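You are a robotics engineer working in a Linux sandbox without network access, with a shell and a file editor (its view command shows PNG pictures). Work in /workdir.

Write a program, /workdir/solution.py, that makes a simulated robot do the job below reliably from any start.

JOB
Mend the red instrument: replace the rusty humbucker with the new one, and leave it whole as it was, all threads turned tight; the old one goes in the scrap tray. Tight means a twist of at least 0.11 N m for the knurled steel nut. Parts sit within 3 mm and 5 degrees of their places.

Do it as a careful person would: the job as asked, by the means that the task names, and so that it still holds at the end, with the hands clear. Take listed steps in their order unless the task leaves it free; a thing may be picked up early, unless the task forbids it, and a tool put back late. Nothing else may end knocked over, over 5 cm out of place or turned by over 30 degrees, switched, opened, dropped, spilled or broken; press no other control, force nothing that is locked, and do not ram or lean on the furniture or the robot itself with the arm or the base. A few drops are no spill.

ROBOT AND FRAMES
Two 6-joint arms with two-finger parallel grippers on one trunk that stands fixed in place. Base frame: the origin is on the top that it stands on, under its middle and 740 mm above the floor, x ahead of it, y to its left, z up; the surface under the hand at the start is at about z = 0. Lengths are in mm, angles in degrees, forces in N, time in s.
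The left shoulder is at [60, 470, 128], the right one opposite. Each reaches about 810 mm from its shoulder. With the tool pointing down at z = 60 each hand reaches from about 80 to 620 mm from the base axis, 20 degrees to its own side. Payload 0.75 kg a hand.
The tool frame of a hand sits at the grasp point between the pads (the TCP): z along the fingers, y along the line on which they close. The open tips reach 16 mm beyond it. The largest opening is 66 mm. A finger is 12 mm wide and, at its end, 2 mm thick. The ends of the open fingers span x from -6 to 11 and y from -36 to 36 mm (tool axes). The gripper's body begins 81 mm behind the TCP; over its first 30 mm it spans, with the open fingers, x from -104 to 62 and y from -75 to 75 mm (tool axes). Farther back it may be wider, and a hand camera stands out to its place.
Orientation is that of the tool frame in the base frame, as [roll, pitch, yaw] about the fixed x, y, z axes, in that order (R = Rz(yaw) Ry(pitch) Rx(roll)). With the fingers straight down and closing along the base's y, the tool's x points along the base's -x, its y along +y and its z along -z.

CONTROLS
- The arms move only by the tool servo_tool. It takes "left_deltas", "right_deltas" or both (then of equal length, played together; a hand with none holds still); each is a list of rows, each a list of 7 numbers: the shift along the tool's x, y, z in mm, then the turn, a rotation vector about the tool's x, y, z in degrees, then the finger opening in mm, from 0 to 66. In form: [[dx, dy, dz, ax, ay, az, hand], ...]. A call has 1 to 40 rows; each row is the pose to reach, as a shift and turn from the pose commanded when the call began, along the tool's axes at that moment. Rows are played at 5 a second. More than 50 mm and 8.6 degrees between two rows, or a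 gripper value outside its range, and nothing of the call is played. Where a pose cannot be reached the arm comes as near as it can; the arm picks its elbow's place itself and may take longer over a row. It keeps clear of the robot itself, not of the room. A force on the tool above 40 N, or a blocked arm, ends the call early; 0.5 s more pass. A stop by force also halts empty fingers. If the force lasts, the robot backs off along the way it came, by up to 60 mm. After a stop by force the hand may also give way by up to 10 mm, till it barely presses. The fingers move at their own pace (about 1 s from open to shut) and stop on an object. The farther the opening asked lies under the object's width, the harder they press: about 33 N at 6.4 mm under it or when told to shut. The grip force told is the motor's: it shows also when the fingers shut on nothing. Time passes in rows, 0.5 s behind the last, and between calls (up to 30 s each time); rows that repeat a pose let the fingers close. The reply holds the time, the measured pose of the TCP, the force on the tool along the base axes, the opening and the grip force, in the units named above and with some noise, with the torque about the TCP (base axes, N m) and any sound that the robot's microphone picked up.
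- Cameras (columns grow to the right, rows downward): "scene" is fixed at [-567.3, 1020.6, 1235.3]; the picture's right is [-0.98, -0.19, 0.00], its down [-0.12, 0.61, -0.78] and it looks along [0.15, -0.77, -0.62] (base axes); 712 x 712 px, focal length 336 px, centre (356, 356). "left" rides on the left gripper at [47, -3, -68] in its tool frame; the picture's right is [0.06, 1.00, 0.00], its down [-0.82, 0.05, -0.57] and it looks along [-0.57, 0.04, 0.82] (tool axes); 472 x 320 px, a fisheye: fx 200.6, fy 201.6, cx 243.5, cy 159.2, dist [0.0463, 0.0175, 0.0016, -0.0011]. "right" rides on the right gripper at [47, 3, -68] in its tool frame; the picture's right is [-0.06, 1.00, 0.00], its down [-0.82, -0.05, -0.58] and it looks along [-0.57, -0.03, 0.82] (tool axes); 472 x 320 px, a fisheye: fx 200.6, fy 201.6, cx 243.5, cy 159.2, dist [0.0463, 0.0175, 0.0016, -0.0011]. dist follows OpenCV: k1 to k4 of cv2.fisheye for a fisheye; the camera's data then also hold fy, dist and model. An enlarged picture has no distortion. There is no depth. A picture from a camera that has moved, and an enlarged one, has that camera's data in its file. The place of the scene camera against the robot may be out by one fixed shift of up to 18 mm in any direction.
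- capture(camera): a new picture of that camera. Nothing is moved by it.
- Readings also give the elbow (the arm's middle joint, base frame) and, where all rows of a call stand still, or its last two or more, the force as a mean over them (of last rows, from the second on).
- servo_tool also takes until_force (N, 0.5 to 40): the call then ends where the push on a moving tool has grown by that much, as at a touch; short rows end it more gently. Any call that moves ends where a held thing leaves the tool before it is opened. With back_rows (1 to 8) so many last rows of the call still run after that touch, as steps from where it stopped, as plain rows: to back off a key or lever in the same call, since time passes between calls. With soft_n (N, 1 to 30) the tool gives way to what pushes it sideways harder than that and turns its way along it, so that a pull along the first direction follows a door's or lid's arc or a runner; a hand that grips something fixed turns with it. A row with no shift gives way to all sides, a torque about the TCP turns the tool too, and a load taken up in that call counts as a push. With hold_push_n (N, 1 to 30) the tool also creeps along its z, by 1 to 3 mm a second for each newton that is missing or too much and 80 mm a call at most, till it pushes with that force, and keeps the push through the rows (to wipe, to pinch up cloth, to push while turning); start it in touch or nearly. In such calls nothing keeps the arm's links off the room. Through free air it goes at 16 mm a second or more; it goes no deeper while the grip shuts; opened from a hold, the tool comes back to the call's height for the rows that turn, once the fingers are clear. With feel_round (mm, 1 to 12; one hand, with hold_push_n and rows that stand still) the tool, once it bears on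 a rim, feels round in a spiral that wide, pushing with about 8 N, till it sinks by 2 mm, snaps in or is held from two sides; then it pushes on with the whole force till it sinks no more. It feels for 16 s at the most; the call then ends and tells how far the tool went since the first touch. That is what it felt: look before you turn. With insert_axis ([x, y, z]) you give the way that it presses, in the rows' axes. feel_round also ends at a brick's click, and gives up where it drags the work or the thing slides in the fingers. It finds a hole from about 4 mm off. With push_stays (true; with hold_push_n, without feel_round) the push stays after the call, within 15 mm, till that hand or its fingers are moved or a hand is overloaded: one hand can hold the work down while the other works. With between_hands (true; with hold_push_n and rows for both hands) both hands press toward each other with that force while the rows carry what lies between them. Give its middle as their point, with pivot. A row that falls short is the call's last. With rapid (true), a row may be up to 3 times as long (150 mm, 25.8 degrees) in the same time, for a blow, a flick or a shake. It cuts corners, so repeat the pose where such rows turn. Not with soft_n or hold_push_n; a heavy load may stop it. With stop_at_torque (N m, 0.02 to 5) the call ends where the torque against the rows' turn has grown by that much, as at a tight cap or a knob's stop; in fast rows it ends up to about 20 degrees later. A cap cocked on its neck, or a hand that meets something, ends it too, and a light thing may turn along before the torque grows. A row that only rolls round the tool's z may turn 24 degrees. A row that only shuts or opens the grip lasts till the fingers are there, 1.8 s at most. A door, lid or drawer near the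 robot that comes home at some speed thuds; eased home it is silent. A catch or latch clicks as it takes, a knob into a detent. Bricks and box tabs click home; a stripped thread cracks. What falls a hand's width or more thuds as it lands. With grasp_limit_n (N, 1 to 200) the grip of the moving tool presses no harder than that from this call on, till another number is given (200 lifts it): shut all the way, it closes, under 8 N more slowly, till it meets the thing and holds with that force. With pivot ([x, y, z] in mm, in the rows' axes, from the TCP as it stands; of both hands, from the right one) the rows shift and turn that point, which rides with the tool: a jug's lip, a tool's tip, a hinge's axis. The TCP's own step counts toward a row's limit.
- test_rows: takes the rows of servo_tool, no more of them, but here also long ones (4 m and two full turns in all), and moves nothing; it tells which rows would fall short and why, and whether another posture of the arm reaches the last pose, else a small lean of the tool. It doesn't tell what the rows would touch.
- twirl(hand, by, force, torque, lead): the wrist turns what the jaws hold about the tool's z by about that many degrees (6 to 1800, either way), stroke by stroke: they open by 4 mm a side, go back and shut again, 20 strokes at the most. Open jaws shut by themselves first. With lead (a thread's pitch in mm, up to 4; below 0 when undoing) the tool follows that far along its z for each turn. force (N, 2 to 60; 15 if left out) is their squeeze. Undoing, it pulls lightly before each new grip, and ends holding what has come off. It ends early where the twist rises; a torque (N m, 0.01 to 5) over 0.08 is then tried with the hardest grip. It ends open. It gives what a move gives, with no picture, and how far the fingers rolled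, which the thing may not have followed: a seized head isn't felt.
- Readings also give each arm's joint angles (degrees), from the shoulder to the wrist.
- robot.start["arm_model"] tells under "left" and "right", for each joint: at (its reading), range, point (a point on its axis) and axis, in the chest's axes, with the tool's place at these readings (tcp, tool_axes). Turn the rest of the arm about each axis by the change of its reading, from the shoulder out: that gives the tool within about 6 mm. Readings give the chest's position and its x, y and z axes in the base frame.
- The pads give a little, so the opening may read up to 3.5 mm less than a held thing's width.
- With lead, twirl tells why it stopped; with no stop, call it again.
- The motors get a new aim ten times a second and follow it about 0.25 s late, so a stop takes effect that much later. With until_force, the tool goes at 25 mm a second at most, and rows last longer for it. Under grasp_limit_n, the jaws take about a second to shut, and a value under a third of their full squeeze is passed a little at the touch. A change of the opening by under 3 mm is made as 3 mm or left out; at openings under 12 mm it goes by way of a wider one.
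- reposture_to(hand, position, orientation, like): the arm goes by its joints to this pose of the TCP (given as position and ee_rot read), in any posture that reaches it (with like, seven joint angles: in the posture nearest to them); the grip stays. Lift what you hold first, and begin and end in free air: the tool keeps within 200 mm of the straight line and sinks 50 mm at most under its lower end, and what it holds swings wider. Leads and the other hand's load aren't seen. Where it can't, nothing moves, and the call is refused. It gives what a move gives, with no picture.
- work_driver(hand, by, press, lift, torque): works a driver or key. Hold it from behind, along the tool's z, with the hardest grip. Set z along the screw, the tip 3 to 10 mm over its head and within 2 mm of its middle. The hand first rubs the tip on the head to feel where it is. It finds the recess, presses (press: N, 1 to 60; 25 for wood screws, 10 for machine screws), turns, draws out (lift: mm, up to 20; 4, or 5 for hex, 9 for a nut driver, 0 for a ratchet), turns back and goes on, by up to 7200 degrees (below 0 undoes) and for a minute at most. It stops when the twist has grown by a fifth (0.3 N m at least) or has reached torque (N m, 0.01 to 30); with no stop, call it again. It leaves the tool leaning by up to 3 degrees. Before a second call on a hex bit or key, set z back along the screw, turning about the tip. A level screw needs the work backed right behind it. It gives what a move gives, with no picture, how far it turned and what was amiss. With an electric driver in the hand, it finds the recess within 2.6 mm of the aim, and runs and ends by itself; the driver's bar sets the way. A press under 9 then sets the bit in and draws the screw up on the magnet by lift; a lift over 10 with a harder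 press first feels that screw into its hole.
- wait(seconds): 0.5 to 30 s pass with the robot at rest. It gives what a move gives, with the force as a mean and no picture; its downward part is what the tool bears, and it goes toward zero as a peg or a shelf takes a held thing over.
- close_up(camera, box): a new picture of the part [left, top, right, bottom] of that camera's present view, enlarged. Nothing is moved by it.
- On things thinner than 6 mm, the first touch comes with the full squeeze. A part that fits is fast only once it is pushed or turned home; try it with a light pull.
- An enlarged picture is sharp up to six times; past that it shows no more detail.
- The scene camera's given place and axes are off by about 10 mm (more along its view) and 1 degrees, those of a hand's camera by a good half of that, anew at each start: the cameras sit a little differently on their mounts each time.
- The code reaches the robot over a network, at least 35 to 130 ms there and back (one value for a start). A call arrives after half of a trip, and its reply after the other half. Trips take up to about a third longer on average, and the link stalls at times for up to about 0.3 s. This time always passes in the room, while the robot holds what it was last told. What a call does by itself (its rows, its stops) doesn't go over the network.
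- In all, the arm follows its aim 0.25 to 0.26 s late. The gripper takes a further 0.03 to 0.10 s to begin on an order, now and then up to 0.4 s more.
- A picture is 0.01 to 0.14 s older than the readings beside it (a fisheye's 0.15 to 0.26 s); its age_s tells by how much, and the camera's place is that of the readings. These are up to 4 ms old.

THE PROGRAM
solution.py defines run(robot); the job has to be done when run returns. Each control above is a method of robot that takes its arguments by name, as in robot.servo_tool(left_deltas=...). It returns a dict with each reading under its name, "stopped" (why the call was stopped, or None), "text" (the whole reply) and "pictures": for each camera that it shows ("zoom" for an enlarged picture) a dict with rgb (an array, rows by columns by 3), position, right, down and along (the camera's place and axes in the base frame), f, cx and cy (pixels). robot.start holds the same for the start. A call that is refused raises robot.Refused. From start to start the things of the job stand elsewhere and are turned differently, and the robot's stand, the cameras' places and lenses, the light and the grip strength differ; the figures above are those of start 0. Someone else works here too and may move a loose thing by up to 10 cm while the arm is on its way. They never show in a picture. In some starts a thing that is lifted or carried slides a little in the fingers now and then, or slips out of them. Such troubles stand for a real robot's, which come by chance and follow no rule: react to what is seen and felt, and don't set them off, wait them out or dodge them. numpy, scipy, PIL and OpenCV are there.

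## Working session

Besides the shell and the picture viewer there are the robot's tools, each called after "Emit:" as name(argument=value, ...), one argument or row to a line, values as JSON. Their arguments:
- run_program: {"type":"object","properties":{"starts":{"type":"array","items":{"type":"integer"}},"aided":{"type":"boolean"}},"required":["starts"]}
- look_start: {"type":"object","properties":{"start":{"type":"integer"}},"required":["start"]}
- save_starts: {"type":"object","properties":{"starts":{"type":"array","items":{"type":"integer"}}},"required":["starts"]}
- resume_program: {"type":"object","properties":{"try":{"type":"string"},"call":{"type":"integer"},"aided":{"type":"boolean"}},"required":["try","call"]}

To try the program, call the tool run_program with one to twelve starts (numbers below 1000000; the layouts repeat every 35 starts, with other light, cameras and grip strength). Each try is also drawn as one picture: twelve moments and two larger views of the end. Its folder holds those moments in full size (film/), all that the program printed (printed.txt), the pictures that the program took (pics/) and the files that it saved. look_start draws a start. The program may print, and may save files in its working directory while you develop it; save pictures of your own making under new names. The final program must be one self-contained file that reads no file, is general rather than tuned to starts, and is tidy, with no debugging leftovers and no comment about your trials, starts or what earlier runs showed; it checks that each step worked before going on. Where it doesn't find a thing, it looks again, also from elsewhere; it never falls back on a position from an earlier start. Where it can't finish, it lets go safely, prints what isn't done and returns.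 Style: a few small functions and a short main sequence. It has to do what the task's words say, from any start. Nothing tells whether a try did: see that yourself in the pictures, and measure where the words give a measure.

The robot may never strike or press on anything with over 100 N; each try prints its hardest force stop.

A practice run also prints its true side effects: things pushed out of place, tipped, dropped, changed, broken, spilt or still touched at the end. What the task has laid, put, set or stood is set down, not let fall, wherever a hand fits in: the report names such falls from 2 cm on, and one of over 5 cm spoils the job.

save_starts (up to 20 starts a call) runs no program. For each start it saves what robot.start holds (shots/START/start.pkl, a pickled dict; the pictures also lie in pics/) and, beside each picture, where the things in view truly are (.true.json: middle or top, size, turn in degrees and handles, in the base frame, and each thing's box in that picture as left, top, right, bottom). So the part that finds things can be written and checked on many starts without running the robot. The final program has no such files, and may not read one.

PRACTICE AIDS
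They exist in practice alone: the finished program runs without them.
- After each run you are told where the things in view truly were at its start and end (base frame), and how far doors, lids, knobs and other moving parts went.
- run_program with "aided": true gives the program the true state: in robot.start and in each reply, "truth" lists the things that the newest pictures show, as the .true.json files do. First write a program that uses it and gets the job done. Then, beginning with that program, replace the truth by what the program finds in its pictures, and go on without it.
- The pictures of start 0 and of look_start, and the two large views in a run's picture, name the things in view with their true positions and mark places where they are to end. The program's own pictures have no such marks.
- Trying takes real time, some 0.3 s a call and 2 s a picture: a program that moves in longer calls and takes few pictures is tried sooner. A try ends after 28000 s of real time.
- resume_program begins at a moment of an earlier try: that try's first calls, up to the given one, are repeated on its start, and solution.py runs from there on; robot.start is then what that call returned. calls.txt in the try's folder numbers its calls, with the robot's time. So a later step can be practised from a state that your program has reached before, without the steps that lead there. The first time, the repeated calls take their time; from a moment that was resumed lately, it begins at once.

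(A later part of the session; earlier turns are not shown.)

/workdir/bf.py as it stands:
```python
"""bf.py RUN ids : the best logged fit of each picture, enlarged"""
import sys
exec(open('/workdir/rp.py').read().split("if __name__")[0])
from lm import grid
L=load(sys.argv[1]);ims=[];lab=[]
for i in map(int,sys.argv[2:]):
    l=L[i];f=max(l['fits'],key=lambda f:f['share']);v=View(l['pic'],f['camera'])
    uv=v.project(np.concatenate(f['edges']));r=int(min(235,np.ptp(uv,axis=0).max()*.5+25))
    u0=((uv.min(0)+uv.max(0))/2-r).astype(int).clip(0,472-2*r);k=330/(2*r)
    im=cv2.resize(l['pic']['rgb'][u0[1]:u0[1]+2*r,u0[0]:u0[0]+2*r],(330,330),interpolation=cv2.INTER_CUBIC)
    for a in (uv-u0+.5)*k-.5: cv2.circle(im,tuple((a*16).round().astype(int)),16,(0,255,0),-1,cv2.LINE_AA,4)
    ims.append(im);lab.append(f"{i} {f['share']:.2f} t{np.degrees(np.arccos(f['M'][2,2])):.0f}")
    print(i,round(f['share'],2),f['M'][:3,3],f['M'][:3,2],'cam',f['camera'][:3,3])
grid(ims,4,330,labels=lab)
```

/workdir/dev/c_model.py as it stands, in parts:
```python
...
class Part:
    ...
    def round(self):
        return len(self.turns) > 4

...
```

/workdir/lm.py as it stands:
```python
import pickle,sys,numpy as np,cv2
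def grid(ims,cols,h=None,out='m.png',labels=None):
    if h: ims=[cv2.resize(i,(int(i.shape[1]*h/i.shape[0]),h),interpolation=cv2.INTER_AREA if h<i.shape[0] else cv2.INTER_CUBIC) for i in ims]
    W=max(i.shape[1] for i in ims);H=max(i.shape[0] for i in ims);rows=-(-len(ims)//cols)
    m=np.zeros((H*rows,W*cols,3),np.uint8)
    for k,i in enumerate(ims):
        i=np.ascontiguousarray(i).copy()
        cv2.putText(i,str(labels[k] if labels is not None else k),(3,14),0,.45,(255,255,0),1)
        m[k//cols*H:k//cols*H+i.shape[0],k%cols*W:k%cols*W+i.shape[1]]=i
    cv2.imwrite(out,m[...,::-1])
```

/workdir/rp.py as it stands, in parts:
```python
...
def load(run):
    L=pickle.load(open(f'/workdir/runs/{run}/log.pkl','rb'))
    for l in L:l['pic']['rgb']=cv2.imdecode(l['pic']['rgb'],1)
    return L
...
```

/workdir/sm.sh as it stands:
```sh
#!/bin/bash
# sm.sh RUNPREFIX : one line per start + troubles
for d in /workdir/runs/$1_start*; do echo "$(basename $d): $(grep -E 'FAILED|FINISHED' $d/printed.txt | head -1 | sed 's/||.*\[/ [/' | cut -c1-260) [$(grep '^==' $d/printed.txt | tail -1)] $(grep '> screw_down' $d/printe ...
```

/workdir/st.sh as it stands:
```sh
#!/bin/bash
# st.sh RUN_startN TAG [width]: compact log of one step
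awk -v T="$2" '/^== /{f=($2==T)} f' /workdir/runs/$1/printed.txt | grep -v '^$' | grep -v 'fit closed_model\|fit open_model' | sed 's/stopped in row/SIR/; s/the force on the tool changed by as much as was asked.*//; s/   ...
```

Emit:
run_program(
  starts=[21,22,24,25,30,32,34,12],
  aided=true,
)

```text
start 21: the program ran to its end; ended at 529 s after 437 calls; force stops 0; side effects: none; picture: runs/050_start21/film.png
truly, at the start (base frame, mm): new humbucker middle [256.0, -347.0, 14.0], turned -135.0 degrees; scratch plate middle [349.0, 17.0, 58.0], turned -90.0 degrees; knurled steel nut middle [277.0, 65.0, 56.0], turned -90.0 degrees; knurled steel nut middle [266.0, -33.0, 56.0], turned -90.0 degrees; dome knob middle [277.0, 65.0, 71.0], turned -90.0 degrees; dome knob middle [270.0, 15.0, 71.0], turned -90.0 degrees; rusty humbucker middle [366.0, -13.0, 50.0], turned -90.0 degrees; scrap tray top [518.0, -422.0, 4.0], turned -81.0 degrees; bass tuner middle [204.0, 440.0, 28.0], turned -88.0 degrees; bass neck middle [415.0, 566.0, 13.0], turned -90.0 degrees; bass tuner middle [201.0, 555.0, 28.0], turned -94.0 degrees; bass tuner middle [202.0, 325.0, 28.0], turned -92.0 degrees; bass tuner middle [204.0, 670.0, 28.0], turned -87.0 degrees; leaflet middle [609.0, -71.0, 133.0], turned -91.0 degrees; scrap tray middle [518.0, -422.0, 15.0], turned -81.0 degrees
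truly, at the end (base frame, mm): new humbucker middle [263.0, -391.0, 19.0], turned -98.0 degrees; scratch plate middle [349.0, 17.0, 58.0], turned -90.0 degrees; knurled steel nut middle [277.0, 65.0, 56.0], turned -90.0 degrees; knurled steel nut middle [270.0, 15.0, 56.0], turned -90.0 degrees; knurled steel nut middle [266.0, -33.0, 56.0], turned -90.0 degrees; dome knob middle [235.0, 182.0, 9.0], turned 138.0 degrees; dome knob middle [284.0, 188.0, 9.0], turned 52.0 degrees; rusty humbucker middle [366.0, -13.0, 50.0], turned -90.0 degrees; bass tuner middle [202.0, 325.0, 28.0], turned -92.0 degrees; bass tuner middle [204.0, 440.0, 28.0], turned -88.0 degrees; leaflet middle [609.0, -71.0, 133.0], turned -91.0 degrees; bass neck middle [415.0, 566.0, 13.0], turned -90.0 degrees; bass tuner middle [201.0, 555.0, 28.0], turned -94.0 degrees; scrap tray middle [518.0, -422.0, 15.0], turned -81.0 degrees

start 22: the program ran to its end; ended at 319 s after 257 calls; force stops 0; side effects: none; picture: runs/050_start22/film.png
truly, at the start (base frame, mm): new humbucker middle [160.0, -305.0, 14.0], turned -173.0 degrees; scratch plate middle [349.0, 17.0, 58.0], turned -90.0 degrees; knurled steel nut middle [277.0, 65.0, 56.0], turned -90.0 degrees; knurled steel nut middle [270.0, 15.0, 56.0], turned -90.0 degrees; knurled steel nut middle [266.0, -33.0, 56.0], turned -90.0 degrees; dome knob middle [277.0, 65.0, 71.0], turned -90.0 degrees; dome knob middle [270.0, 15.0, 71.0], turned -90.0 degrees; rusty humbucker middle [366.0, -13.0, 50.0], turned -90.0 degrees; scrap tray top [382.0, -352.0, 4.0], turned -70.0 degrees; scrap tray middle [382.0, -352.0, 15.0], turned -70.0 degrees; leaflet middle [609.0, -187.0, 133.0], turned -86.0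 degrees; bass tuner middle [202.0, 325.0, 28.0], turned -92.0 degrees
truly, at the end (base frame, mm): new humbucker middle [160.0, -305.0, 14.0], turned -173.0 degrees; scratch plate middle [349.0, 17.0, 58.0], turned -90.0 degrees; knurled steel nut middle [277.0, 65.0, 56.0], turned -90.0 degrees; knurled steel nut middle [270.0, 15.0, 56.0], turned -90.0 degrees; knurled steel nut middle [266.0, -33.0, 56.0], turned -90.0 degrees; dome knob middle [244.0, 177.0, 9.0], turned -83.0 degrees; dome knob middle [285.0, -9.0, 62.0], turned 155.0 degrees; rusty humbucker middle [366.0, -13.0, 50.0], turned -90.0 degrees; scrap tray top [382.0, -352.0, 4.0], turned -70.0 degrees; scrap tray middle [382.0, -352.0, 15.0], turned -70.0 degrees; bass tuner middle [202.0, 325.0, 28.0], turned -92.0 degrees; bass tuner middle [204.0, 440.0, 28.0], turned -88.0 degrees; leaflet middle [609.0, -187.0, 133.0], turned -86.0 degrees; folded teal t-shirt middle [324.0, -648.0, 31.0], turned -89.0 degrees; folded teal t-shirt middle [327.0, -644.0, 10.0], turned -91.0 degrees; bass neck middle [415.0, 566.0, 13.0], turned -90.0 degrees

start 24: the program ran to its end; ended at 104 s after 104 calls; force stops 0; side effects: none; picture: runs/050_start24/film.png
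truly, at the start (base frame, mm): new humbucker middle [165.0, -306.0, 14.0], turned -22.0 degrees; scratch plate middle [349.0, 17.0, 58.0], turned -90.0 degrees; knurled steel nut middle [277.0, 65.0, 56.0], turned -90.0 degrees; knurled steel nut middle [270.0, 15.0, 56.0], turned -90.0 degrees; knurled steel nut middle [266.0, -33.0, 56.0], turned -90.0 degrees; dome knob middle [277.0, 65.0, 71.0], turned -90.0 degrees; dome knob middle [270.0, 15.0, 71.0], turned -90.0 degrees; rusty humbucker middle [366.0, -13.0, 50.0], turned -90.0 degrees; scrap tray top [310.0, -365.0, 4.0], turned -85.0 degrees; bass neck middle [415.0, 566.0, 13.0], turned -90.0 degrees; scrap tray middle [310.0, -365.0, 15.0], turned -85.0 degrees; bass tuner middle [204.0, 440.0, 28.0], turned -88.0 degrees; bass tuner middle [201.0, 555.0, 28.0], turned -94.0 degrees; bass tuner middle [202.0, 325.0, 28.0], turned -92.0 degrees; leaflet middle [615.0, -94.0, 133.0], turned -87.0 degrees; bass tuner middle [204.0, 670.0, 28.0], turned -87.0 degrees
truly, at the end (base frame, mm): new humbucker middle [165.0, -306.0, 14.0], turned -22.0 degrees; scratch plate middle [349.0, 17.0, 58.0], turned -90.0 degrees; knurled steel nut middle [277.0, 65.0, 56.0], turned -90.0 degrees; knurled steel nut middle [270.0, 15.0, 56.0], turned -90.0 degrees; knurled steel nut middle [266.0, -33.0, 56.0], turned -90.0 degrees; dome knob middle [235.0, 128.0, 9.0], turned 143.0 degrees; dome knob middle [270.0, 15.0, 71.0], turned -90.0 degrees; rusty humbucker middle [366.0, -13.0, 50.0], turned -90.0 degrees; scrap tray top [310.0, -365.0, 4.0], turned -85.0 degrees; bass tuner middle [202.0, 325.0, 28.0], turned -92.0 degrees; scrap tray middle [310.0, -365.0, 15.0], turned -85.0 degrees; bass tuner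 middle [204.0, 440.0, 28.0], turned -88.0 degrees; leaflet middle [615.0, -94.0, 133.0], turned -87.0 degrees; folded teal t-shirt middle [324.0, -648.0, 31.0], turned -89.0 degrees; bass tuner middle [201.0, 555.0, 28.0], turned -94.0 degrees; folded teal t-shirt middle [327.0, -644.0, 10.0], turned -91.0 degrees

start 25: the program ran to its end; ended at 420 s after 371 calls; force stops 0; side effects: none; picture: runs/050_start25/film.png
truly, at the start (base frame, mm): new humbucker middle [277.0, -338.0, 14.0], turned -149.0 degrees; scratch plate middle [349.0, 17.0, 58.0], turned -90.0 degrees; knurled steel nut middle [277.0, 65.0, 56.0], turned -90.0 degrees; knurled steel nut middle [270.0, 15.0, 56.0], turned -90.0 degrees; knurled steel nut middle [266.0, -33.0, 56.0], turned -90.0 degrees; dome knob middle [277.0, 65.0, 71.0], turned -90.0 degrees; dome knob middle [270.0, 15.0, 71.0], turned -90.0 degrees; rusty humbucker middle [366.0, -13.0, 50.0], turned -90.0 degrees; scrap tray top [400.0, -414.0, 4.0], turned -89.0 degrees; scrap tray middle [400.0, -414.0, 15.0], turned -89.0 degrees; leaflet middle [600.0, -157.0, 133.0], turned -90.0 degrees; folded teal t-shirt middle [324.0, -648.0, 31.0], turned -89.0 degrees; folded teal t-shirt middle [327.0, -644.0, 10.0], turned -91.0 degrees; bass tuner middle [202.0, 325.0, 28.0], turned -92.0 degrees
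truly, at the end (base frame, mm): new humbucker middle [277.0, -435.0, 14.0], turned -92.0 degrees; scratch plate middle [349.0, 17.0, 58.0], turned -90.0 degrees; knurled steel nut middle [266.0, -33.0, 56.0], turned -90.0 degrees; dome knob middle [246.0, 179.0, 9.0], turned -91.0 degrees; dome knob middle [233.0, 134.0, 9.0], turned -88.0 degrees; rusty humbucker middle [366.0, -13.0, 50.0], turned -90.0 degrees; scrap tray top [400.0, -414.0, 4.0], turned -89.0 degrees; scrap tray middle [400.0, -414.0, 15.0], turned -89.0 degrees; folded teal t-shirt middle [324.0, -648.0, 31.0], turned -89.0 degrees; folded teal t-shirt middle [327.0, -644.0, 10.0], turned -91.0 degrees; bass tuner middle [202.0, 325.0, 28.0], turned -92.0 degrees; bass tuner middle [204.0, 440.0, 28.0], turned -88.0 degrees; bass neck middle [415.0, 566.0, 13.0], turned -90.0 degrees; bass tuner middle [201.0, 555.0, 28.0], turned -94.0 degrees; leaflet middle [600.0, -157.0, 133.0], turned -90.0 degrees

start 30: the program ran to its end; ended at 825 s after 730 calls; force stops 3, the hardest at 53 N; side effects: none; picture: runs/050_start30/film.png
truly, at the start (base frame, mm): new humbucker middle [202.0, -308.0, 14.0], turned 12.0 degrees; scratch plate middle [349.0, 17.0, 58.0], turned -90.0 degrees; knurled steel nut middle [277.0, 65.0, 56.0], turned -90.0 degrees; knurled steel nut middle [270.0, 15.0, 56.0], turned -90.0 degrees; knurled steel nut middle [266.0, -33.0, 56.0], turned -90.0 degrees; dome knob middle [277.0, 65.0, 71.0], turned -90.0 degrees; dome knob middle [270.0, 15.0, 71.0], turned -90.0 degrees; rusty humbucker middle [366.0, -13.0, 50.0], turned -90.0 degrees; scrap tray top [408.0, -399.0, 4.0], turned -91.0 degrees; scrap tray middle [408.0,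 -399.0, 15.0], turned -91.0 degrees; leaflet middle [601.0, -167.0, 133.0], turned -88.0 degrees; bass tuner middle [202.0, 325.0, 28.0], turned -92.0 degrees; folded teal t-shirt middle [324.0, -648.0, 31.0], turned -89.0 degrees; folded teal t-shirt middle [327.0, -644.0, 10.0], turned -91.0 degrees
truly, at the end (base frame, mm): new humbucker middle [271.0, -361.0, 14.0], turned 9.0 degrees; scratch plate middle [349.0, 17.0, 58.0], turned -90.0 degrees; knurled steel nut middle [266.0, -33.0, 56.0], turned -90.0 degrees; dome knob middle [228.0, 136.0, 9.0], turned -143.0 degrees; dome knob middle [95.0, 170.0, 10.0], turned -112.0 degrees; rusty humbucker middle [366.0, -13.0, 50.0], turned -90.0 degrees; scrap tray top [408.0, -399.0, 4.0], turned -91.0 degrees; bass tuner middle [202.0, 325.0, 28.0], turned -92.0 degrees; scrap tray middle [408.0, -399.0, 15.0], turned -91.0 degrees; leaflet middle [601.0, -167.0, 133.0], turned -88.0 degrees; bass tuner middle [204.0, 440.0, 28.0], turned -88.0 degrees; bass neck middle [415.0, 566.0, 13.0], turned -90.0 degrees; bass tuner middle [201.0, 555.0, 28.0], turned -94.0 degrees

start 32: the program ran to its end; ended at 244 s after 240 calls; force stops 0; side effects: none; picture: runs/050_start32/film.png
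truly, at the start (base frame, mm): new humbucker middle [168.0, -298.0, 14.0], turned -105.0 degrees; scratch plate middle [349.0, 17.0, 58.0], turned -90.0 degrees; knurled steel nut middle [277.0, 65.0, 56.0], turned -90.0 degrees; knurled steel nut middle [270.0, 15.0, 56.0], turned -90.0 degrees; knurled steel nut middle [266.0, -33.0, 56.0], turned -90.0 degrees; dome knob middle [277.0, 65.0, 71.0], turned -90.0 degrees; dome knob middle [270.0, 15.0, 71.0], turned -90.0 degrees; rusty humbucker middle [366.0, -13.0, 50.0], turned -90.0 degrees; scrap tray top [412.0, -388.0, 4.0], turned -86.0 degrees; leaflet middle [597.0, -81.0, 133.0], turned -89.0 degrees; scrap tray middle [412.0, -388.0, 15.0], turned -86.0 degrees; bass tuner middle [202.0, 325.0, 28.0], turned -92.0 degrees
truly, at the end (base frame, mm): new humbucker middle [277.0, -139.0, 64.0], turned -94.0 degrees; scratch plate middle [349.0, 17.0, 58.0], turned -90.0 degrees; knurled steel nut middle [277.0, 65.0, 56.0], turned -90.0 degrees; knurled steel nut middle [270.0, 15.0, 56.0], turned -90.0 degrees; knurled steel nut middle [266.0, -33.0, 56.0], turned -90.0 degrees; dome knob middle [243.0, 178.0, 9.0], turned -96.0 degrees; dome knob middle [226.0, 136.0, 9.0], turned -107.0 degrees; rusty humbucker middle [366.0, -13.0, 50.0], turned -90.0 degrees; scrap tray top [412.0, -388.0, 4.0], turned -86.0 degrees; bass tuner middle [202.0, 325.0, 28.0], turned -92.0 degrees; leaflet middle [597.0, -81.0, 133.0], turned -89.0 degrees; bass tuner middle [204.0, 440.0, 28.0], turned -88.0 degrees; scrap tray middle [412.0, -388.0, 15.0], turned -86.0 degrees; bass neck middle [415.0, 566.0, 13.0], turned -90.0 degrees; bass tuner middle [201.0, 555.0, 28.0], turned -94.0 degrees

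start 34: the program ran to its end; ended at 541 s after 511 calls; force stops 0; side effects: none; picture: runs/050_start34/film.png
truly, at the start (base frame, mm): new humbucker middle [227.0, -301.0, 14.0], turned 134.0 degrees; scratch plate middle [349.0, 17.0, 58.0], turned -90.0 degrees; knurled steel nut middle [277.0, 65.0, 56.0], turned -90.0 degrees; knurled steel nut middle [270.0, 15.0, 56.0], turned -90.0 degrees; knurled steel nut middle [266.0, -33.0, 56.0], turned -90.0 degrees; dome knob middle [277.0, 65.0, 71.0], turned -90.0 degrees; dome knob middle [270.0, 15.0, 71.0], turned -90.0 degrees; rusty humbucker middle [366.0, -13.0, 50.0], turned -90.0 degrees; scrap tray top [410.0, -328.0, 4.0], turned -97.0 degrees; scrap tray middle [410.0, -328.0, 15.0], turned -97.0 degrees; folded teal t-shirt middle [324.0, -648.0, 31.0], turned -89.0 degrees; folded teal t-shirt middle [327.0, -644.0, 10.0], turned -91.0 degrees; leaflet middle [616.0, -139.0, 133.0], turned -87.0 degrees; bass tuner middle [202.0, 325.0, 28.0], turned -92.0 degrees
truly, at the end (base frame, mm): new humbucker middle [231.0, -184.0, 64.0], turned 112.0 degrees; scratch plate middle [349.0, 17.0, 58.0], turned -90.0 degrees; knurled steel nut middle [277.0, 65.0, 56.0], turned -90.0 degrees; knurled steel nut middle [266.0, -33.0, 56.0], turned -90.0 degrees; dome knob middle [241.0, 178.0, 9.0], turned -108.0 degrees; dome knob middle [284.0, 184.0, 9.0], turned -89.0 degrees; rusty humbucker middle [366.0, -14.0, 50.0], turned -90.0 degrees; scrap tray top [410.0, -328.0, 4.0], turned -97.0 degrees; bass tuner middle [202.0, 325.0, 28.0], turned -92.0 degrees; leaflet middle [616.0, -139.0, 133.0], turned -87.0 degrees; bass tuner middle [204.0, 440.0, 28.0],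 turned -88.0 degrees; scrap tray middle [410.0, -328.0, 15.0], turned -97.0 degrees; bass neck middle [415.0, 566.0, 13.0], turned -90.0 degrees; bass tuner middle [201.0, 555.0, 28.0], turned -94.0 degrees

start 12: the program ran to its end; ended at 676 s after 690 calls; force stops 0; side effects: none; picture: runs/050_start12/film.png
truly, at the start (base frame, mm): new humbucker middle [214.0, -368.0, 14.0], turned -77.0 degrees; scratch plate middle [349.0, 17.0, 58.0], turned -90.0 degrees; knurled steel nut middle [277.0, 65.0, 56.0], turned -90.0 degrees; knurled steel nut middle [270.0, 15.0, 56.0], turned -90.0 degrees; knurled steel nut middle [266.0, -33.0, 56.0], turned -90.0 degrees; dome knob middle [277.0, 65.0, 71.0], turned -90.0 degrees; dome knob middle [270.0, 15.0, 71.0], turned -90.0 degrees; rusty humbucker middle [366.0, -13.0, 50.0], turned -90.0 degrees; scrap tray top [377.0, -353.0, 4.0], turned -67.0 degrees; scrap tray middle [377.0, -353.0, 15.0], turned -67.0 degrees; leaflet middle [618.0, -163.0, 133.0], turned -86.0 degrees; bass tuner middle [202.0, 325.0, 28.0], turned -92.0 degrees; folded teal t-shirt middle [324.0, -648.0, 31.0], turned -89.0 degrees; folded teal t-shirt middle [327.0, -644.0, 10.0], turned -91.0 degrees
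truly, at the end (base frame, mm): new humbucker middle [282.0, -210.0, 64.0], turned -84.0 degrees; scratch plate middle [349.0, 17.0, 58.0], turned -90.0 degrees; knurled steel nut middle [277.0, 65.0, 56.0], turned -90.0 degrees; knurled steel nut middle [270.0, 15.0, 56.0], turned -90.0 degrees; knurled steel nut middle [266.0, -33.0, 56.0], turned -90.0 degrees; dome knob middle [245.0, 178.0, 9.0], turned -36.0 degrees; dome knob middle [197.0, 185.0, 9.0], turned -83.0 degrees; rusty humbucker middle [366.0, -13.0, 50.0], turned -90.0 degrees; scrap tray top [377.0, -353.0, 4.0], turned -67.0 degrees; scrap tray middle [377.0, -353.0, 15.0], turned -67.0 degrees; bass tuner middle [202.0, 325.0, 28.0], turned -92.0 degrees; leaflet middle [618.0, -163.0, 133.0], turned -86.0 degrees; bass tuner middle [204.0, 440.0, 28.0], turned -88.0 degrees; bass neck middle [415.0, 566.0, 13.0], turned -90.0 degrees; bass tuner middle [201.0, 555.0, 28.0], turned -94.0 degrees
```

```bash
cd /workdir; ./sm.sh 050
```

```text
050_start12: FAILED tnew the new humbucker lies out of the right hand's reach  ['run', 'carry_out', 't_new', 'handle', 'pick_up', 'g', 'choose_grasp'] [== tnew call 315]  0 snaps 
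 pull0 DROPPED knob at [248. 179. 78.] c 87
 pull0 found [253.9 179.1 -4.9 -0.7 17.2] mid [251. 180. 4.] true [([247, 177, 9], -90, 0, [0, 18])]
 pull0  knob is not where it was
 pull0 found [248. 180.8 1.3 -5.9 1. ] mid [248. 181. 10.] true [([247, 177, 9], -90, 0, [0, 18])]
 pull0  knob is not where it was
 pull0 found [192.3 270.5 -7.3 -14.6 24.7] mid [191. 267. 1.] true [([191, 256, 9], -57, 0, [0, 18])]
 pull0 found [268. 179.4 -6.2 2.8 19.8] mid [265. 178. 2.] true [([260, 177, 9], 18, 0, [0, 18])]
 pull0 found [232.6 183.9 -6.4 -9.1 21.3] mid [230. 183. 2.] true [([224, 181, 9], 159, 0, [0, 18])]
 pull1 DROPPED knob at [199. 186. 141.] c 280
 pull1 found [222. 134.6 0. -4.2 2.3] mid [222. 134. 9.] true [([220, 130, 9], -88, 0, [0, 18])]
 tnew DROPPED new humbucker at [ 322. -121. 133.] c 336
 tnew found [413.6 -30.5 50. 7.5 42.9] mid [422. -33. 60.] true [([282, -210, 64], -84, 0, [50, 77])]
 tnew  right hand cannot reach [449. -60. 134.]
 tnew found [ 485.8 -64.8 107.2 -269.5 91. ] mid [486. -52. 107.] true [([282, -210, 64], -84, 0, [50, 77])]
 tnew  new humbucker is not where it was
 tnew found [503.8 -60.4 96.6 -89.6 87.4] mid [504. -73. 97.] true [([282, -210, 64], -84, 0, [50, 77])]
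 tnew  new humbucker is not where it was
 tnew found [ 443.8 -36.1 78.6 -255.6 45.2] mid [444. -27. 88.] true [([282, -210, 64], -84, 0, [50, 77])]
 tnew  new humbucker is not where it was
 tnew found [370.2 -36.7 78.5 -9. 109.1] mid [370. -49. 74.] true [([282, -210, 64], -84, 0, [50, 77])]
 tnew  right hand cannot reach [381. -69. 134.]
 tnew found [ 360.1 -82.3 65.1 -201.5 83.6] mid [360. -69. 67.] true [([282, -210, 64], -84, 0, [50, 77])]
 tnew  new humbucker is not where it was
 tnew found [ 340.4 -119.9 102.5 -269.4 79.6] mid [ 340. -133. 105.] true [([282, -210, 64], -84, 0, [50, 77])]
 tnew  new humbucker is not where it was
 tnew found [ 365.1 -166.8 52.2 -179.9 168.6] mid [ 365. -164. 39.] true [([282, -210, 64], -84, 0, [50, 77])]
050_start21: FAILED tnew2 the new humbucker lies out of the right hand's reach  ['run', 'carry_out', 't_new', 'handle', 'pick_up', 'g', 'choose_grasp'] [== tnew2 call 365]  0 snaps 
 pull0 DROPPED knob at [248. 150. 137.] c 107
 pull0 found [189.6 131.6 8.2 2.1 89. ] mid [198. 132. 8.] true [([204, 131, 10], 89, 89, [-3, 23])]
 pull0  knob is not where it was set down
 pull0 found [200.3 236.2 2.8 89.1 2.4] mid [200. 236. 12.] true [([205, 232, 9], 128, 0, [0, 18])]
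 pull1 DROPPED knob at [286. 182. 140.] c 211
 pull1 found [278.1 110.2 61.5 -34.2 78.1] mid [281. 102. 63.] true [([288, 99, 62], -131, 79, [47, 76])]
 tnew DROPPED new humbucker at [ 270. -288. 138.] c 319
 tnew found [ 257.2 -340.8 -3.7 -224.3 1. ] mid [ 257. -341. 9.] true [([257, -345, 14], -135, 0, [0, 27])]
 tnew2 DROPPED new humbucker at [ 302. -177. 133.] c 384
 tnew2 found [ 335.5 -164.1 30.9 0.8 64. ] mid [ 347. -165. 37.] true [([263, -391, 19], -98, 90, [0, 38])]
 tnew2  new humbucker is not where it was
 tnew2 found [ 372.5 -146.3 28.8 54.4 92.2] mid [ 373. -159. 28.] true [([263, -391, 19], -98, 90, [0, 38])]
050_start22: FAILED pull1 the knob lies out of the left hand's reach  ['run', 'carry_out', 'pull_knob', 'take_off', 'handle', 'pick_up', 'g', 'choose_grasp'] [== pull1 call 131]  0 snaps 
 pull0 DROPPED knob at [283. 71. 133.] c 98
 pull0 found [281.2 71.8 64.2 -0.9 0.6] mid [281. 72. 73.] true [([277, 65, 72], -85, 0, [63, 81])]
 pull1 DROPPED knob at [258. 64. 135.] c 157
 pull1 found [291.6 -17.5 43.3 -11.9 2.5] mid [292. -17. 52.] true [([285, -9, 62], 155, 180, [53, 71])]
050_start24: FAILED pull0 the knob lies out of the left hand's reach  ['run', 'carry_out', 'pull_knob', 'take_off', 'handle', 'pick_up', 'g', 'choose_grasp'] [== pull0 call 71]  0 snaps 
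 pull0 DROPPED knob at [247. 177. 137.] c 96
 pull0 found [241.4 122.7 -7.8 -11.9 18.2] mid [239. 124. 1.] true [([235, 128, 9], 143, 180, [0, 18])]
050_start25: FINISHED [== undo0 call 371]  0 snaps 
 pull0 DROPPED knob at [280. 59. 109.] c 98
 pull0 found [279.8 59.9 65.4 -8.1 3.9] mid [279. 60. 74.] true [([277, 65, 72], -101, 0, [63, 81])]
 tnew DROPPED new humbucker at [ 294. -263. 139.] c 200
 tnew found [ 273.8 -339.2 1. -239.3 0.4] mid [ 274. -339. 14.] true [([279, -334, 14], -148, 0, [0, 27])]
 tnew2 DROPPED new humbucker at [ 274. -210. 135.] c 261
 tnew2 found [ 241.7 -269.3 47. -269.8 71.8] mid [ 241. -282. 51.] true [([235, -291, 14], -93, 0, [0, 27])]
 tnew2  new humbucker is not where it was
 tnew2 found [ 231.5 -294. 0.4 -3.7 0.5] mid [ 232. -294. 13.] true [([235, -291, 14], -93, 0, [0, 27])]
050_start30: FAILED tnew2 the new humbucker got away again and again  ['run', 'carry_out', 't_new', 'handle'] [== tnew2 call 459]  0 snaps 
 pull0 DROPPED knob at [245. 184. 115.] c 117
 pull0 found [250.6 222.6 -4.5 -8.8 18.6] mid [249. 220. 4.] true [([246, 210, 9], 89, 180, [0, 18])]
 pull0  knob is not where it was
 pull0 found [245.2 218. 17.9 60.9 177.8] mid [245. 218. 9.] true [([246, 210, 9], 89, 180, [0, 18])]
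 pull0  left hand met something on its way
 pull0 found [ 248.8 201.3 22.3 -181.2 174.1] mid [249. 201. 13.] true [([246, 209, 9], 90, 180, [0, 18])]
 pull0 > see_held False
 pull1 DROPPED knob at [232. 136. 140.] c 336
 pull1 found [244.9 172.8 9.9 1.5 2.4] mid [245. 173. 19.] true [([243, 181, 9], 178, 0, [0, 18])]
 tnew DROPPED new humbucker at [ 212. -301. 92.] c 417
 tnew found [ 212.6 -303.5 0.8 -77.3 0.5] mid [ 213. -303. 14.] true [([203, -308, 14], 12, 0, [0, 27])]
 tnew2 DROPPED new humbucker at [ 333. -172. 134.] c 477
 tnew2 found [ 375. -161.3 58.1 -178.6 176.9] mid [ 374. -161. 45.] true [([271, -361, 14], 9, 0, [0, 27])]
 tnew2  fingers missed the new humbucker
 tnew2 found [ 368.5 -168.9 48.6 -88.3 90. ] mid [ 368. -156. 49.] true [([271, -361, 14], 9, 0, [0, 27])]
 tnew2  fingers missed the new humbucker
 tnew2 found [ 368.6 -152.3 43.5 -165.8 74.1] mid [ 369. -165. 47.] true [([271, -361, 14], 9, 0, [0, 27])]
 tnew2  new humbucker is not where it was
 tnew2 found [ 368.8 -161.2 58. 1.1 175.9] mid [ 369. -160. 45.] true [([271, -361, 14], 9, 0, [0, 27])]
      2  tnew2  right hand met something on its way
 tnew2 found [ 359. -160.9 68.5 3.9 99.2] mid [ 372. -160. 66.] true [([271, -361, 14], 9, 0, [0, 27])]
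 tnew2  new humbucker is not where it was
 tnew2 found [ 359.1 -150.5 83.8 -171.5 22.4] mid [ 364. -151. 96.] true [([271, -361, 14], 9, 0, [0, 27])]
 tnew2  new humbucker is not where it was
 tnew2 found [ 373.6 -147.8 84.5 0.4 89.4] mid [ 361. -148. 85.] true [([271, -361, 14], 9, 0, [0, 27])]
 tnew2  new humbucker is not where it was
050_start32: FAILED tnew the new humbucker lies out of the right hand's reach  ['run', 'carry_out', 't_new', 'handle', 'pick_up', 'g', 'choose_grasp'] [== tnew call 212]  0 snaps 
 pull0 DROPPED knob at [244. 178. 79.] c 114
 pull0 found [248.7 178.3 -2.4 3.4 13.9] mid [247. 179. 6.] true [([247, 178, 9], -93, 0, [0, 18])]
 pull1 DROPPED knob at [269. 18. 119.] c 173
 pull1 found [268.6 16.4 65.2 4.9 2.6] mid [268. 16. 74.] true [([270, 15, 72], -100, 0, [63, 81])]
 tnew DROPPED new humbucker at [333. -61. 131.] c 232
 tnew found [358.4 -56.7 39.1 45.6 88. ] mid [358. -70. 40.] true [([277, -139, 64], -94, 0, [50, 77])]
050_start34: FAILED tnew the new humbucker got away again and again  ['run', 'carry_out', 't_new', 'handle'] [== tnew call 184]  0 snaps 
 pull0 DROPPED knob at [271. 64. 111.] c 81
 pull0 found [270.8 64.5 65.2 8.4 2.4] mid [270. 64. 74.] true [([277, 65, 72], -96, 0, [63, 81])]
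 pull1 DROPPED knob at [272. 68. 136.] c 141
 pull1 found [265.4 14.5 62.7 -0.1 1.3] mid [265. 14. 72.] true [([270, 15, 72], -89, 0, [63, 81])]
 tnew  new humbucker is not where it was
 tnew found [ 170.1 -269.2 1. 36. 0.3] mid [ 170. -269. 14.] true [([167, -268, 14], 124, 0, [0, 27])]
 tnew DROPPED new humbucker at [ 291. -106. 134.] c 220
 tnew found [ 358. -109.5 69.2 1.2 177.2] mid [ 357. -110. 56.] true [([231, -184, 64], 112, 0, [50, 77])]
 tnew  right hand met something on its way
 tnew found [ 368.8 -107.5 58.4 -178.9 178.6] mid [ 369. -107. 45.] true [([231, -184, 64], 112, 0, [50, 77])]
 tnew  fingers missed the new humbucker
 tnew found [ 363.2 -107.6 58.3 1. 176.7] mid [ 364. -108. 45.] true [([231, -184, 64], 112, 0, [50, 77])]
 tnew  fingers missed the new humbucker
 tnew found [356.1 -56.2 49.5 -0.6 72.5] mid [356. -44. 53.] true [([231, -184, 64], 112, 0, [50, 77])]
 tnew  fingers missed the new humbucker
 tnew found [342.6 -34.6 121.2 1.4 101.1] mid [330. -35. 119.] true [([231, -184, 64], 112, 0, [50, 77])]
 tnew  new humbucker is not where it was
 tnew found [346.8 -17.9 48. 89.2 37.4] mid [347. -10. 58.] true [([231, -184, 64], 112, 0, [50, 77])]
 tnew  new humbucker is not where it was
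 tnew found [ 349.2 -33.7 106. -268.9 87.5] mid [349. -21. 107.] true [([231, -184, 64], 112, 0, [50, 77])]
 tnew  new humbucker is not where it was
 tnew found [385.5 -19.4 67.5 -1.3 36.3] mid [393. -19. 78.] true [([231, -184, 64], 112, 0, [50, 77])]
 tnew  new humbucker is not where it was
```

```bash
cd /workdir && ./st.sh 050_start24 pull0 200 | tail -8;  ./st.sh 050_start22 pull1 200 | tail -6; ./st.sh 050_start30 pull0 200 | sed -n '/DROPPED/,$p' | head -120
```

```text
Trying again: the knob slipped out of the fingers
 l grip at [246.6 176.8 136.9] j6 60.1 F [2.4, -5.8, -0.8] Tz -0.05 gap 10.9 c98 
 l travel [246.6 176.8 136.9] miss [ 0.4 -0.4 -0.1] [-0.1 -0.1 0.1] gap 66.0 c99 
 > fix True [-0.01 -0.17 0.54 0.35 -0.22 -3.3 ]
  (best ev #[39]:-3.5 #[40]:4.2 #[41]:4.4)
 > search knob [241.4 122.7 -7.8 -11.9 18.2] mid [239. 124. 1.] true [([235.0, 128.0, 9.0], 143.0, 180, [0.0, 18.0])]
FAILED pull0 the knob lies out of the left hand's reach || 3.92 times; it has an f, cx and cy of its own ['run', 'carry_out', 'pull_knob', 'take_off', 'handle', 'pick_up', 'g', 'choose_grasp']
. . . . . 
 l travel [346.8 195.5 200. ] miss [-0.4 -0.7 1. ] [-0. -0. -0.] gap 65.8 c245 
 > fix True [-0.54 0.2 -1.39 -2.74 -0.8 0.96]
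  (best ev #[131]:-0.0 #[132]:0.8 #[133]:3.2 #[134]:3.6 #[135]:-0.0 #[136]:0.9 #[137]:2.7 #[138]:2.6 #[139]:2.5 #[140]:1.0)
 > search knob [291.6 -17.5 43.3 -11.9 2.5] mid [292. -17. 52.] true [([285.0, -9.0, 62.0], 155.0, 180, [53.0, 71.0])]
FAILED pull1 the knob lies out of the left hand's reach || 2.36 times; it has an f, cx and cy of its own ['run', 'carry_out', 'pull_knob', 'take_off', 'handle', 'pick_up', 'g', 'choose_grasp']
. . . . . 
DROPPED knob at [245. 184. 115.] c 117
Trying again: the knob slipped out of the fingers
 l grip at [244.8 183.8 114.3] j6 52.6 F [0.5, -2.6, 0.7] Tz 0.0 gap 11.0 c119 
 l release [245.1 184.2 154.3] miss [-0.6 0.3 -2.3] [0.3 0.3 0.1] gap 11.0 c120 
 l travel [245.7 183.9 156.6] miss [-0.1 -0.3 -0.7] [ 0. -0. -0.] gap 66.0 c121 
 > fix True [ 0.55 1.78 -0.34 0.05 -3.42 2.21]
  (best ev #[54]:4.0 #[55]:4.5)
 > search knob [250.6 222.6 -4.5 -8.8 18.6] mid [249. 220. 4.] true [([246.0, 210.0, 9.0], 89.0, 180, [0.0, 18.0])]
 > choose_grasp [250.6 222.6 -4.5 50.3 18.6] [ 1.66 0.15 4.95 0. -0. -0. ] 32.0
 l travel [250. 184.3 200. ] miss [ 0.8 0.2 -2.9] [0.4 0.3 0. ] gap 66.0 c127 
 > fix True [-0.98 -0.72 2.45 -1.08 -3.49 2.06]
 > free_spot [240. 174. 0. 1.1 0. ]
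 l travel [236. 201.7 135.2] miss [0.5 0.5 2. ] [-0.2 -0.5 0.1] gap 32.0 c132 
 l travel [236. 201.7 76.5] miss [ 0.5 -1.4 0.1] [-0.3 -0.4 0.2] gap 32.0 c133 
 fit knob_model #[58] share 0.55 ev 1.0 d [-1.08 3.5 -6.14] [ 0.94 -0.32 0.46]
  (best ev #[59]:2.2)
Trying again: the knob is not where it was
 l grip at [235.4 203. 76. ] j6 118.0 F [1.2, -2.4, 0.6] Tz 0.04 gap 43.0 c136 
 l release [228.3 192.4 114. ] miss [-0.7 0.5 -1. ] [ 0.2 -0.1 -0.2] gap 43.0 c137 
 l rise [229. 191.9 135.2] miss [-0.5 0. 0.5] [ 0.1 0.2 -0.2] gap 43.0 c138 
 l travel [229.5 191.9 134.6] miss [ 0.7 0.8 -0.4] [ 0.4 -0.1 -0.1] gap 66.0 c139 
 > fix True [-1.1 -1.55 1.17 -0.71 -4.02 1.06]
  (best ev #[62]:4.4 #[63]:4.7)
 > search knob [245.2 218. 17.9 60.9 177.8] mid [245. 218. 9.] true [([246.0, 210.0, 9.0], 89.0, 180, [0.0, 18.0])]
 > choose_grasp [245.2 218. 17.9 0.9 177.8] [ -9.19 -0.03 -23. 0. -135. 0. ] 32.0
 l travel [250. 184.3 200. ] miss [ 0.8 0.7 -1.5] [ 0.3 0. -0.1] gap 66.0 c147 
 l travel [250. 184.3 200. ] miss [ 0.7 -0.1 -0.6] [ 0.1 0. -0.2] gap 66.0 c148 
 > fix True [-0.83 -0.54 2.02 -1.07 -3.68 2.11]
 > free_spot [208. 122. 0. -98.9 0. ]
 l travel [296.8 220.5 131.3] miss [-0.9 -0.7 2. ] [-0.1 0.1 0. ] gap 32.0 c155 
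 > tune left sag [ 0.07 -0.96 -0.6 0.14 0.3 0.12] friction [0.14 0.7 0.41 0.24 0.18 0.14]
 l travel [296.8 220.5 63.2] miss [ 1.2 -0.4 -0.4] [-0.2 0.1 0.2] gap 32.0 c161 
 fit knob_model #[66] share 0.73 ev 3.6 d [ 4.84 -12.95 9.25] [-3.38 -2.88 1.06]
 l rise [296. 221.1 131.3] miss [-0.6 1.2 -0.9] [ 0. 0.2 -0.2] gap 32.0 c163 
 l travel [273.3 208.2 131.8] miss [ 1.4 -0.5 -0.3] [-0. -0. 0.3] gap 32.0 c164 
 l travel [273.3 208.2 46.7] miss [ 0.4 1.1 -1.4] [-0.1 -0.2 -0.2] gap 32.0 c165 
 fit knob_model #[67] share 0.73 ev 3.4 d [-0.43 1.43 -1.75] [-0.13 0.11 0.61]
 l feel [258.2 207.7 28.7] miss [-5.7 3.3 -7.8] [ 0.7 0.6 -0.3] gap 32.0 c168 SIR 9 (left hand): 
 l feel [258.2 207.7 28.7] miss [-5.7 3.1 -8.4] [0.4 0.4 0. ] gap 32.0 c170 SIR 4 (left hand): 
 l feel [258.2 207.7 28.7] miss [-5.5 4.9 -6.3] [ 0.7 1.2 -0.6] gap 32.0 c172 SIR 5 (left hand): 
 l feel [258.2 207.7 28.7] miss [-5.3 5. -6.3] [ 0.8 1.2 -0.4] gap 32.0 c174 SIR 5 (left hand): 
 l feel [258.2 207.7 28.7] miss [-5.1 5.1 -6.3] [ 1. 1.2 -0.5] gap 32.0 c176 SIR 5 (left hand): 
Trying again: the left hand met something on its way
 l grip at [262.6 198.5 36.4] j6 23.4 F [-0.1, -2.2, -0.1] Tz -0.01 gap 42.6 c177 
 l release [288.7 203.4 66.3] miss [ 0.1 -0.7 3.5] [-0.3 -0.3 0.1] gap 43.0 c178 
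 l rise [288.6 204.2 131.9] miss [-1.2 1.6 -0.1] [ 0.1 -0.2 -0.3] gap 43.0 c179 
 l travel [289.8 202.6 132. ] miss [ 0. 0.2 -1.6] [0.1 0.2 0.1] gap 66.0 c180 
 > fix False [-0.83 -0.54 2.02 -1.07 -3.68 2.11]
  (best ev #[70]:5.0 #[71]:4.6)
 > search knob [ 248.8 201.3 22.3 -181.2 174.1] mid [249. 201. 13.] true [([246.0, 209.0, 9.0], 90.0, 180, [0.0, 18.0])]
 > choose_grasp [248.8 201.3 22.3 -1.2 174.1] [ -9.19 0. -22.19 0. -135. 0. ] 32.0
 l travel [250. 184.3 200. ] miss [ 0.7 -0.3 -2. ] [ 0.4 0. -0. ] gap 66.0 c186 
 > tune left sag [ 0.06 -0.62 -0.5 -0.06 0.06 0.09] friction [0.09 0.62 0.34 0.22 0.28 0.14]
 l travel [250. 184.3 200. ] miss [-0.7 0.3 1.2] [-0.4 0. 0.1] gap 66.0 c192 
 > fix True [-1.28 -0.55 2.28 -1.09 -3.68 2.09]
 > free_spot [202. 120. 0. -98.9 0. ]
 l travel [297.3 204. 132. ] miss [-0.1 0.6 0.8] [-0.3 -0.1 -0.2] gap 32.0 c198 
 > tune left sag [-0.03 -0.95 -0.31 0.15 0.1 0.02] friction [0.09 0.67 0.36 0.21 0.22 0.14]
 l travel [297.3 204. 70.3] miss [ 0. -0.4 -0.4] [-0.1 0. 0.3] gap 32.0 c204 
 fit knob_model #[74] share 0.69 ev 3.0 d [-1.29 4.13 3.24] [-1.28 1.34 -0.94]
 fit knob_model #[75] share 0.79 ev 4.4 d [-19.53 3.92 2.56] [-0.37 0.53 -0.08]
 l rise [297.4 204.7 132. ] miss [ 0.1 0.1 -0.2] [-0. -0.3 0. ] gap 32.0 c207 
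 l travel [271. 206.4 131.9] miss [ 1.1 0.1 -0.9] [ 0.2 -0. 0. ] gap 32.0 c208 
 l travel [271. 206.4 44. ] miss [0.7 0.6 0.9] [ 0. 0.1 -0.1] gap 32.0 c209 
 fit knob_model #[76] share 0.73 ev 3.4 d [0.95 1.47 0.73] [1. 0.35 0.58]
 l feel [257.5 206.7 28.3] miss [-6.1 3.1 -4.4] [ 0.4 0.9 -0.7] gap 31.9 c212 SIR 8 (left hand): 
 l feel [257.5 206.7 28.3] miss [-6. 3.8 -3.4] [ 0.6 1.3 -0.7] gap 31.9 c214 SIR 5 (left hand): 
 l feel [257.5 206.7 28.3] miss [-5.3 3.1 -3.4] [ 0.7 1.3 -0.4] gap 31.2 c215 
 l home_in [257.5 206.7 28.3] miss [-5.3 3.1 -3.5] [ 0.8 1.2 -0.3] gap 31.2 c216 
 l home_in [257.5 206.7 28.3] miss [-5.3 2.9 -3.5] [ 0.8 1.2 -0.3] gap 31.0 c217 
 l home_in [257.5 206.7 28.3] miss [-5.2 3. -3.5] [ 0.8 1.2 -0.3] gap 31.0 c218 
 l home_in [257.5 206.7 28.3] miss [-5.2 2.9 -3.5] [ 0.7 1.2 -0.3] gap 31.0 c219 
 l home_in [257.5 206.7 28.3] miss [-5.2 3. -3.5] [ 0.7 1.2 -0.3] gap 31.2 c220 
 l home_in [257.5 206.7 28.3] miss [-5.2 3. -3.6] [ 0.8 1.2 -0.3] gap 31.4 c221 
 l home_in [257.5 206.7 28.3] miss [-5.1 2.9 -3.7] [ 0.8 1.1 -0.2] gap 31.2 c222 
 l home_in [257.5 206.7 28.3] miss [-5.2 2.7 -4.2] [ 0.7 1. -0.2] gap 31.4 c223 
 l home_in [257.5 206.7 28.3] miss [-5.2 3.1 -3.9] [ 0.6 1.1 -0.3] gap 31.7 c224 
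 l home_in [257.5 206.7 28.3] miss [-5.2 3. -3.8] [ 0.6 1.1 -0.3] gap 31.6 c225 
 l home_in [257.5 206.7 28.3] miss [-5.2 2.9 -3.9] [ 0.6 1.1 -0.3] gap 31.4 c226 
 l home_in [257.5 206.7 28.3] miss [-5.2 2.8 -4. ] [ 0.7 1.1 -0.3] gap 31.4 c227 
 l grip at [262.4 204.4 32.2] j6 23.8 F [-0.3, -1.1, 1.9] Tz -0.06 gap 19.8 c228 
 l take [262.4 204.4 62.2] miss [-0.4 0.1 0.5] [-0. -0.1 0. ] gap 19.8 c229 
 fit knob_model #[77] share 0.59 ev 1.5 d [-0.69 0.35 -0.99] [ 0.17 1.93 -0.87]
 fit knob_model #[78] share 0.60 ev 1.4 d [-3.19 0.26 -4.12] [-3.63 11.56 -2.33]
 > see_held False [ 6.46 -0. -5.97 0. 136.06 -0. ]
 l rise [263.2 204.3 132.1] miss [ 0.7 -0.5 -1.3] [-0. 0.1 -0.2] gap 19.8 c232 
 l roll at [262.5 204.4 133.8] j6 -110.7 F [1.7, -1.8, -2.2] Tz 0.05 gap 19.8 c233 
 l move [204.6 136.5 128.9] miss [-1. -0.2 -2. ] [-0. 0.5 -0. ] gap 19.8 c234 
 l travel [204.6 136.5 128.9] miss [-1. -0.2 -2. ] [-0. 0.5 -0. ] gap 19.8 c234 
 l travel [204.6 136.5 53.4] miss [ 1.3 0.2 -0.3] [-0.1 -0. 0. ] gap 19.8 c235 
 l feel [204.6 136.5 3.4] miss [ -1.6 1.6 -31.5] [ 0.2 -0.4 -0.3] gap 19.8 c237 SIR 8 (left hand): 
 l feel [204.6 136.5 3.4] miss [ -2.3 2. -31.3] [ 0.5 -0.6 -0.4] gap 19.8 c239 SIR 3 (left hand): 
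 l feel [204.6 136.5 3.4] miss [ -3.3 2.5 -30.7] [ 0.7 -1. -0.7] gap 19.6 c241 SIR 3 (left hand): 
 l grip at [208. 134.4 33.9] j6 -141.8 F [-0.4, 0.0, -0.9] Tz 0.01 gap 30.6 c242 
 l release [213.1 167.5 55.8] miss [ 0.1 1.7 -1.6] [0.1 0.1 0. ] gap 30.6 c243 
 fit knob_model #[79] share 0.73 ev 3.5 d [ 0.01 -0.71 -0.01] [ 3.81 -0.87 -0.59]
 > choose_grasp [206.7 125.3 21.6 -98.8 83.1] [-11.26 0. -6.5 -0. -60. 0. ] 32.0
 l rise [213.4 167.3 128.8] miss [ 0.8 0.1 -0.9] [0.2 0.5 0.1] gap 30.6 c246 
 l roll at [212.7 167.1 130.2] j6 61.4 F [0.3, -2.3, -2.0] Tz 0.12 gap 30.6 c247 
 l move [250. 184.3 200. ] miss [ 0.4 -2.1 -1.6] [ 0.2 -0.1 -0.2] gap 30.6 c248 
 l travel [250. 184.3 200. ] miss [ 0.4 -2.1 -1.6] [ 0.2 -0.1 -0.2] gap 30.6 c248 
 > tune left sag [ 0.07 -0.77 -0.4 -0.06 -0.04 0.08] friction [0.11 0.62 0.44 0.17 0.18 0.19]
 l travel [250. 184.3 200. ] miss [-0. -0.1 0.4] [-0.1 -0.1 -0. ] gap 30.6 c254 
 > fix True [-0.94 -0.56 2.2 -1.05 -3.72 2.07]
 > free_spot [ 200. 242. 0. -258.9 0. ]
 l travel [201.9 90. 134.7] miss [0.1 0.4 1.3] [ 0. -0. -0.1] gap 30.6 c261 
 l travel [201.9 90. 89.6] miss [ 0.3 -0.7 1. ] [ 0.1 -0.1 -0.1] gap 30.6 c262 
 fit knob_model #[82] share 0.68 ev 3.1 d [-14.54 13.73 -3.9 ] [ 5. -0.7 0.76]
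  (best ev #[83]:3.7)
 l rise [202.4 91.3 134.7] miss [ 0.6 -0.3 1.4] [-0. -0.3 0.3] gap 30.6 c265 
 l travel [188.6 115.6 133.9] miss [-0.2 -0. 1. ] [-0.2 -0.1 0.2] gap 30.6 c266 
 l travel [188.6 115.6 47.7] miss [-0.2 0.4 -0.8] [0.2 0.3 0. ] gap 30.6 c267 
 fit knob_model #[84] share 0.68 ev 3.1 d [ 0.54 0.78 -3.54] [ 0.18 -0.62 0.34]
 l feel [190.6 127.1 25. ] miss [1.1 0.7 0.4] [-0.1 0.1 0.2] gap 30.6 c269 
 l home_in [190.7 126.8 24.6] miss [-0.1 0. -0.1] [ 0. -0. -0.1] gap 30.6 c270 
 l grip at [190.8 126.6 24.7] j6 -22.9 F [-0.9, 2.6, -0.2] Tz 0.01 gap 19.7 c271 
 l take [190.8 126.6 54.7] miss [-0.4 1.8 1.8] [-0.1 -0.1 -0.1] gap 19.7 c272 
 fit knob_model #[85] share 0.68 ev 2.8 d [ 0.85 -0.99 0.69] [2.06 4.66 0.26]
 > see_held True [ 5.79 0.22 -4.91 2.91 61.28 4.33]
 l rise [191.9 125.2 133.9] miss [0.3 1. 0.4] [ 0.2 -0.1 0. ] gap 19.7 c274 
```

```bash
cd /workdir && rm -f m.png; python3 - <<'E' > /tmp/ids.txt
import pickle,numpy as np
for r,tag in (('050_start21','tnew2'),('050_start30','pull0'),('050_start22','pull1'),('050_start24','pull0')):
    L=pickle.load(open(f'/workdir/runs/{r}/log.pkl','rb'))
    print(r,[(i,round(max(f['ev'] for f in l['fits']),1)) for i,l in enumerate(L) if l['tag']==tag and len(l['fits'])>5 and max(f['ev'] for f in l['fits'])>3])
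E
cat /tmp/ids.txt | sed 's/np.float64//g' | cut -c1-600; python3 bf.py 050_start30 54 55 62 63 66 67 70 71 74 76 77 79 | cut -c1-100
```

```text
050_start21 [(117, (6.1)), (118, (4.6)), (138, (5.3)), (139, (5.8))]
050_start30 [(54, (4.0)), (55, (4.5)), (62, (4.4)), (63, (4.7)), (70, (5.0)), (71, (4.6))]
050_start22 [(133, (3.2)), (134, (3.6))]
050_start24 [(40, (4.2)), (41, (4.4))]
54 0.83 [245.98 217.75   2.78] [0.01 0.   1.  ] cam [198.65 175.86 229.59]
55 0.99 [250.59 222.61  -4.52] [-0.18 -0.26  0.95] cam [198.65 175.86 229.79]
62 0.82 [256.5  232.79 -13.24] [-0.4  -0.34  0.85] cam [192.25 130.34 185.7 ]
63 0.81 [245.17 218.02  17.89] [-0.   -0.04 -1.  ] cam [192.25 130.34 185.8 ]
66 0.73 [249.55 205.59  27.09] [ 0.05 -0.1  -0.99] cam [312.54 214.72 149.34]
67 0.73 [249.13 207.03  25.35] [ 0.05 -0.1  -0.99] cam [286.05 206.41 134.64]
70 1.0 [244.7  201.96   5.05] [ 0.25 -0.07  0.97] cam [301.12 204.53 220.4 ]
71 1.0 [244.81 201.83   4.15] [ 0.22 -0.05  0.97] cam [301.22 204.53 220.6 ]
74 0.69 [247.78 205.66  25.54] [ 0.04 -0.1  -0.99] cam [307.78 201.3  157.3 ]
76 0.73 [248.4  206.62  25.6 ] [ 0.05 -0.07 -1.  ] cam [281.93 203.28 129.88]
77 0.59 [248.36 204.36  54.35] [ 0.02 -0.08 -1.  ] cam [273.53 201.54 148.62]
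79 0.73 [206.68 125.31  21.59] [-0.15 -0.98  0.12] cam [216.46 254.57  55.  ]
```

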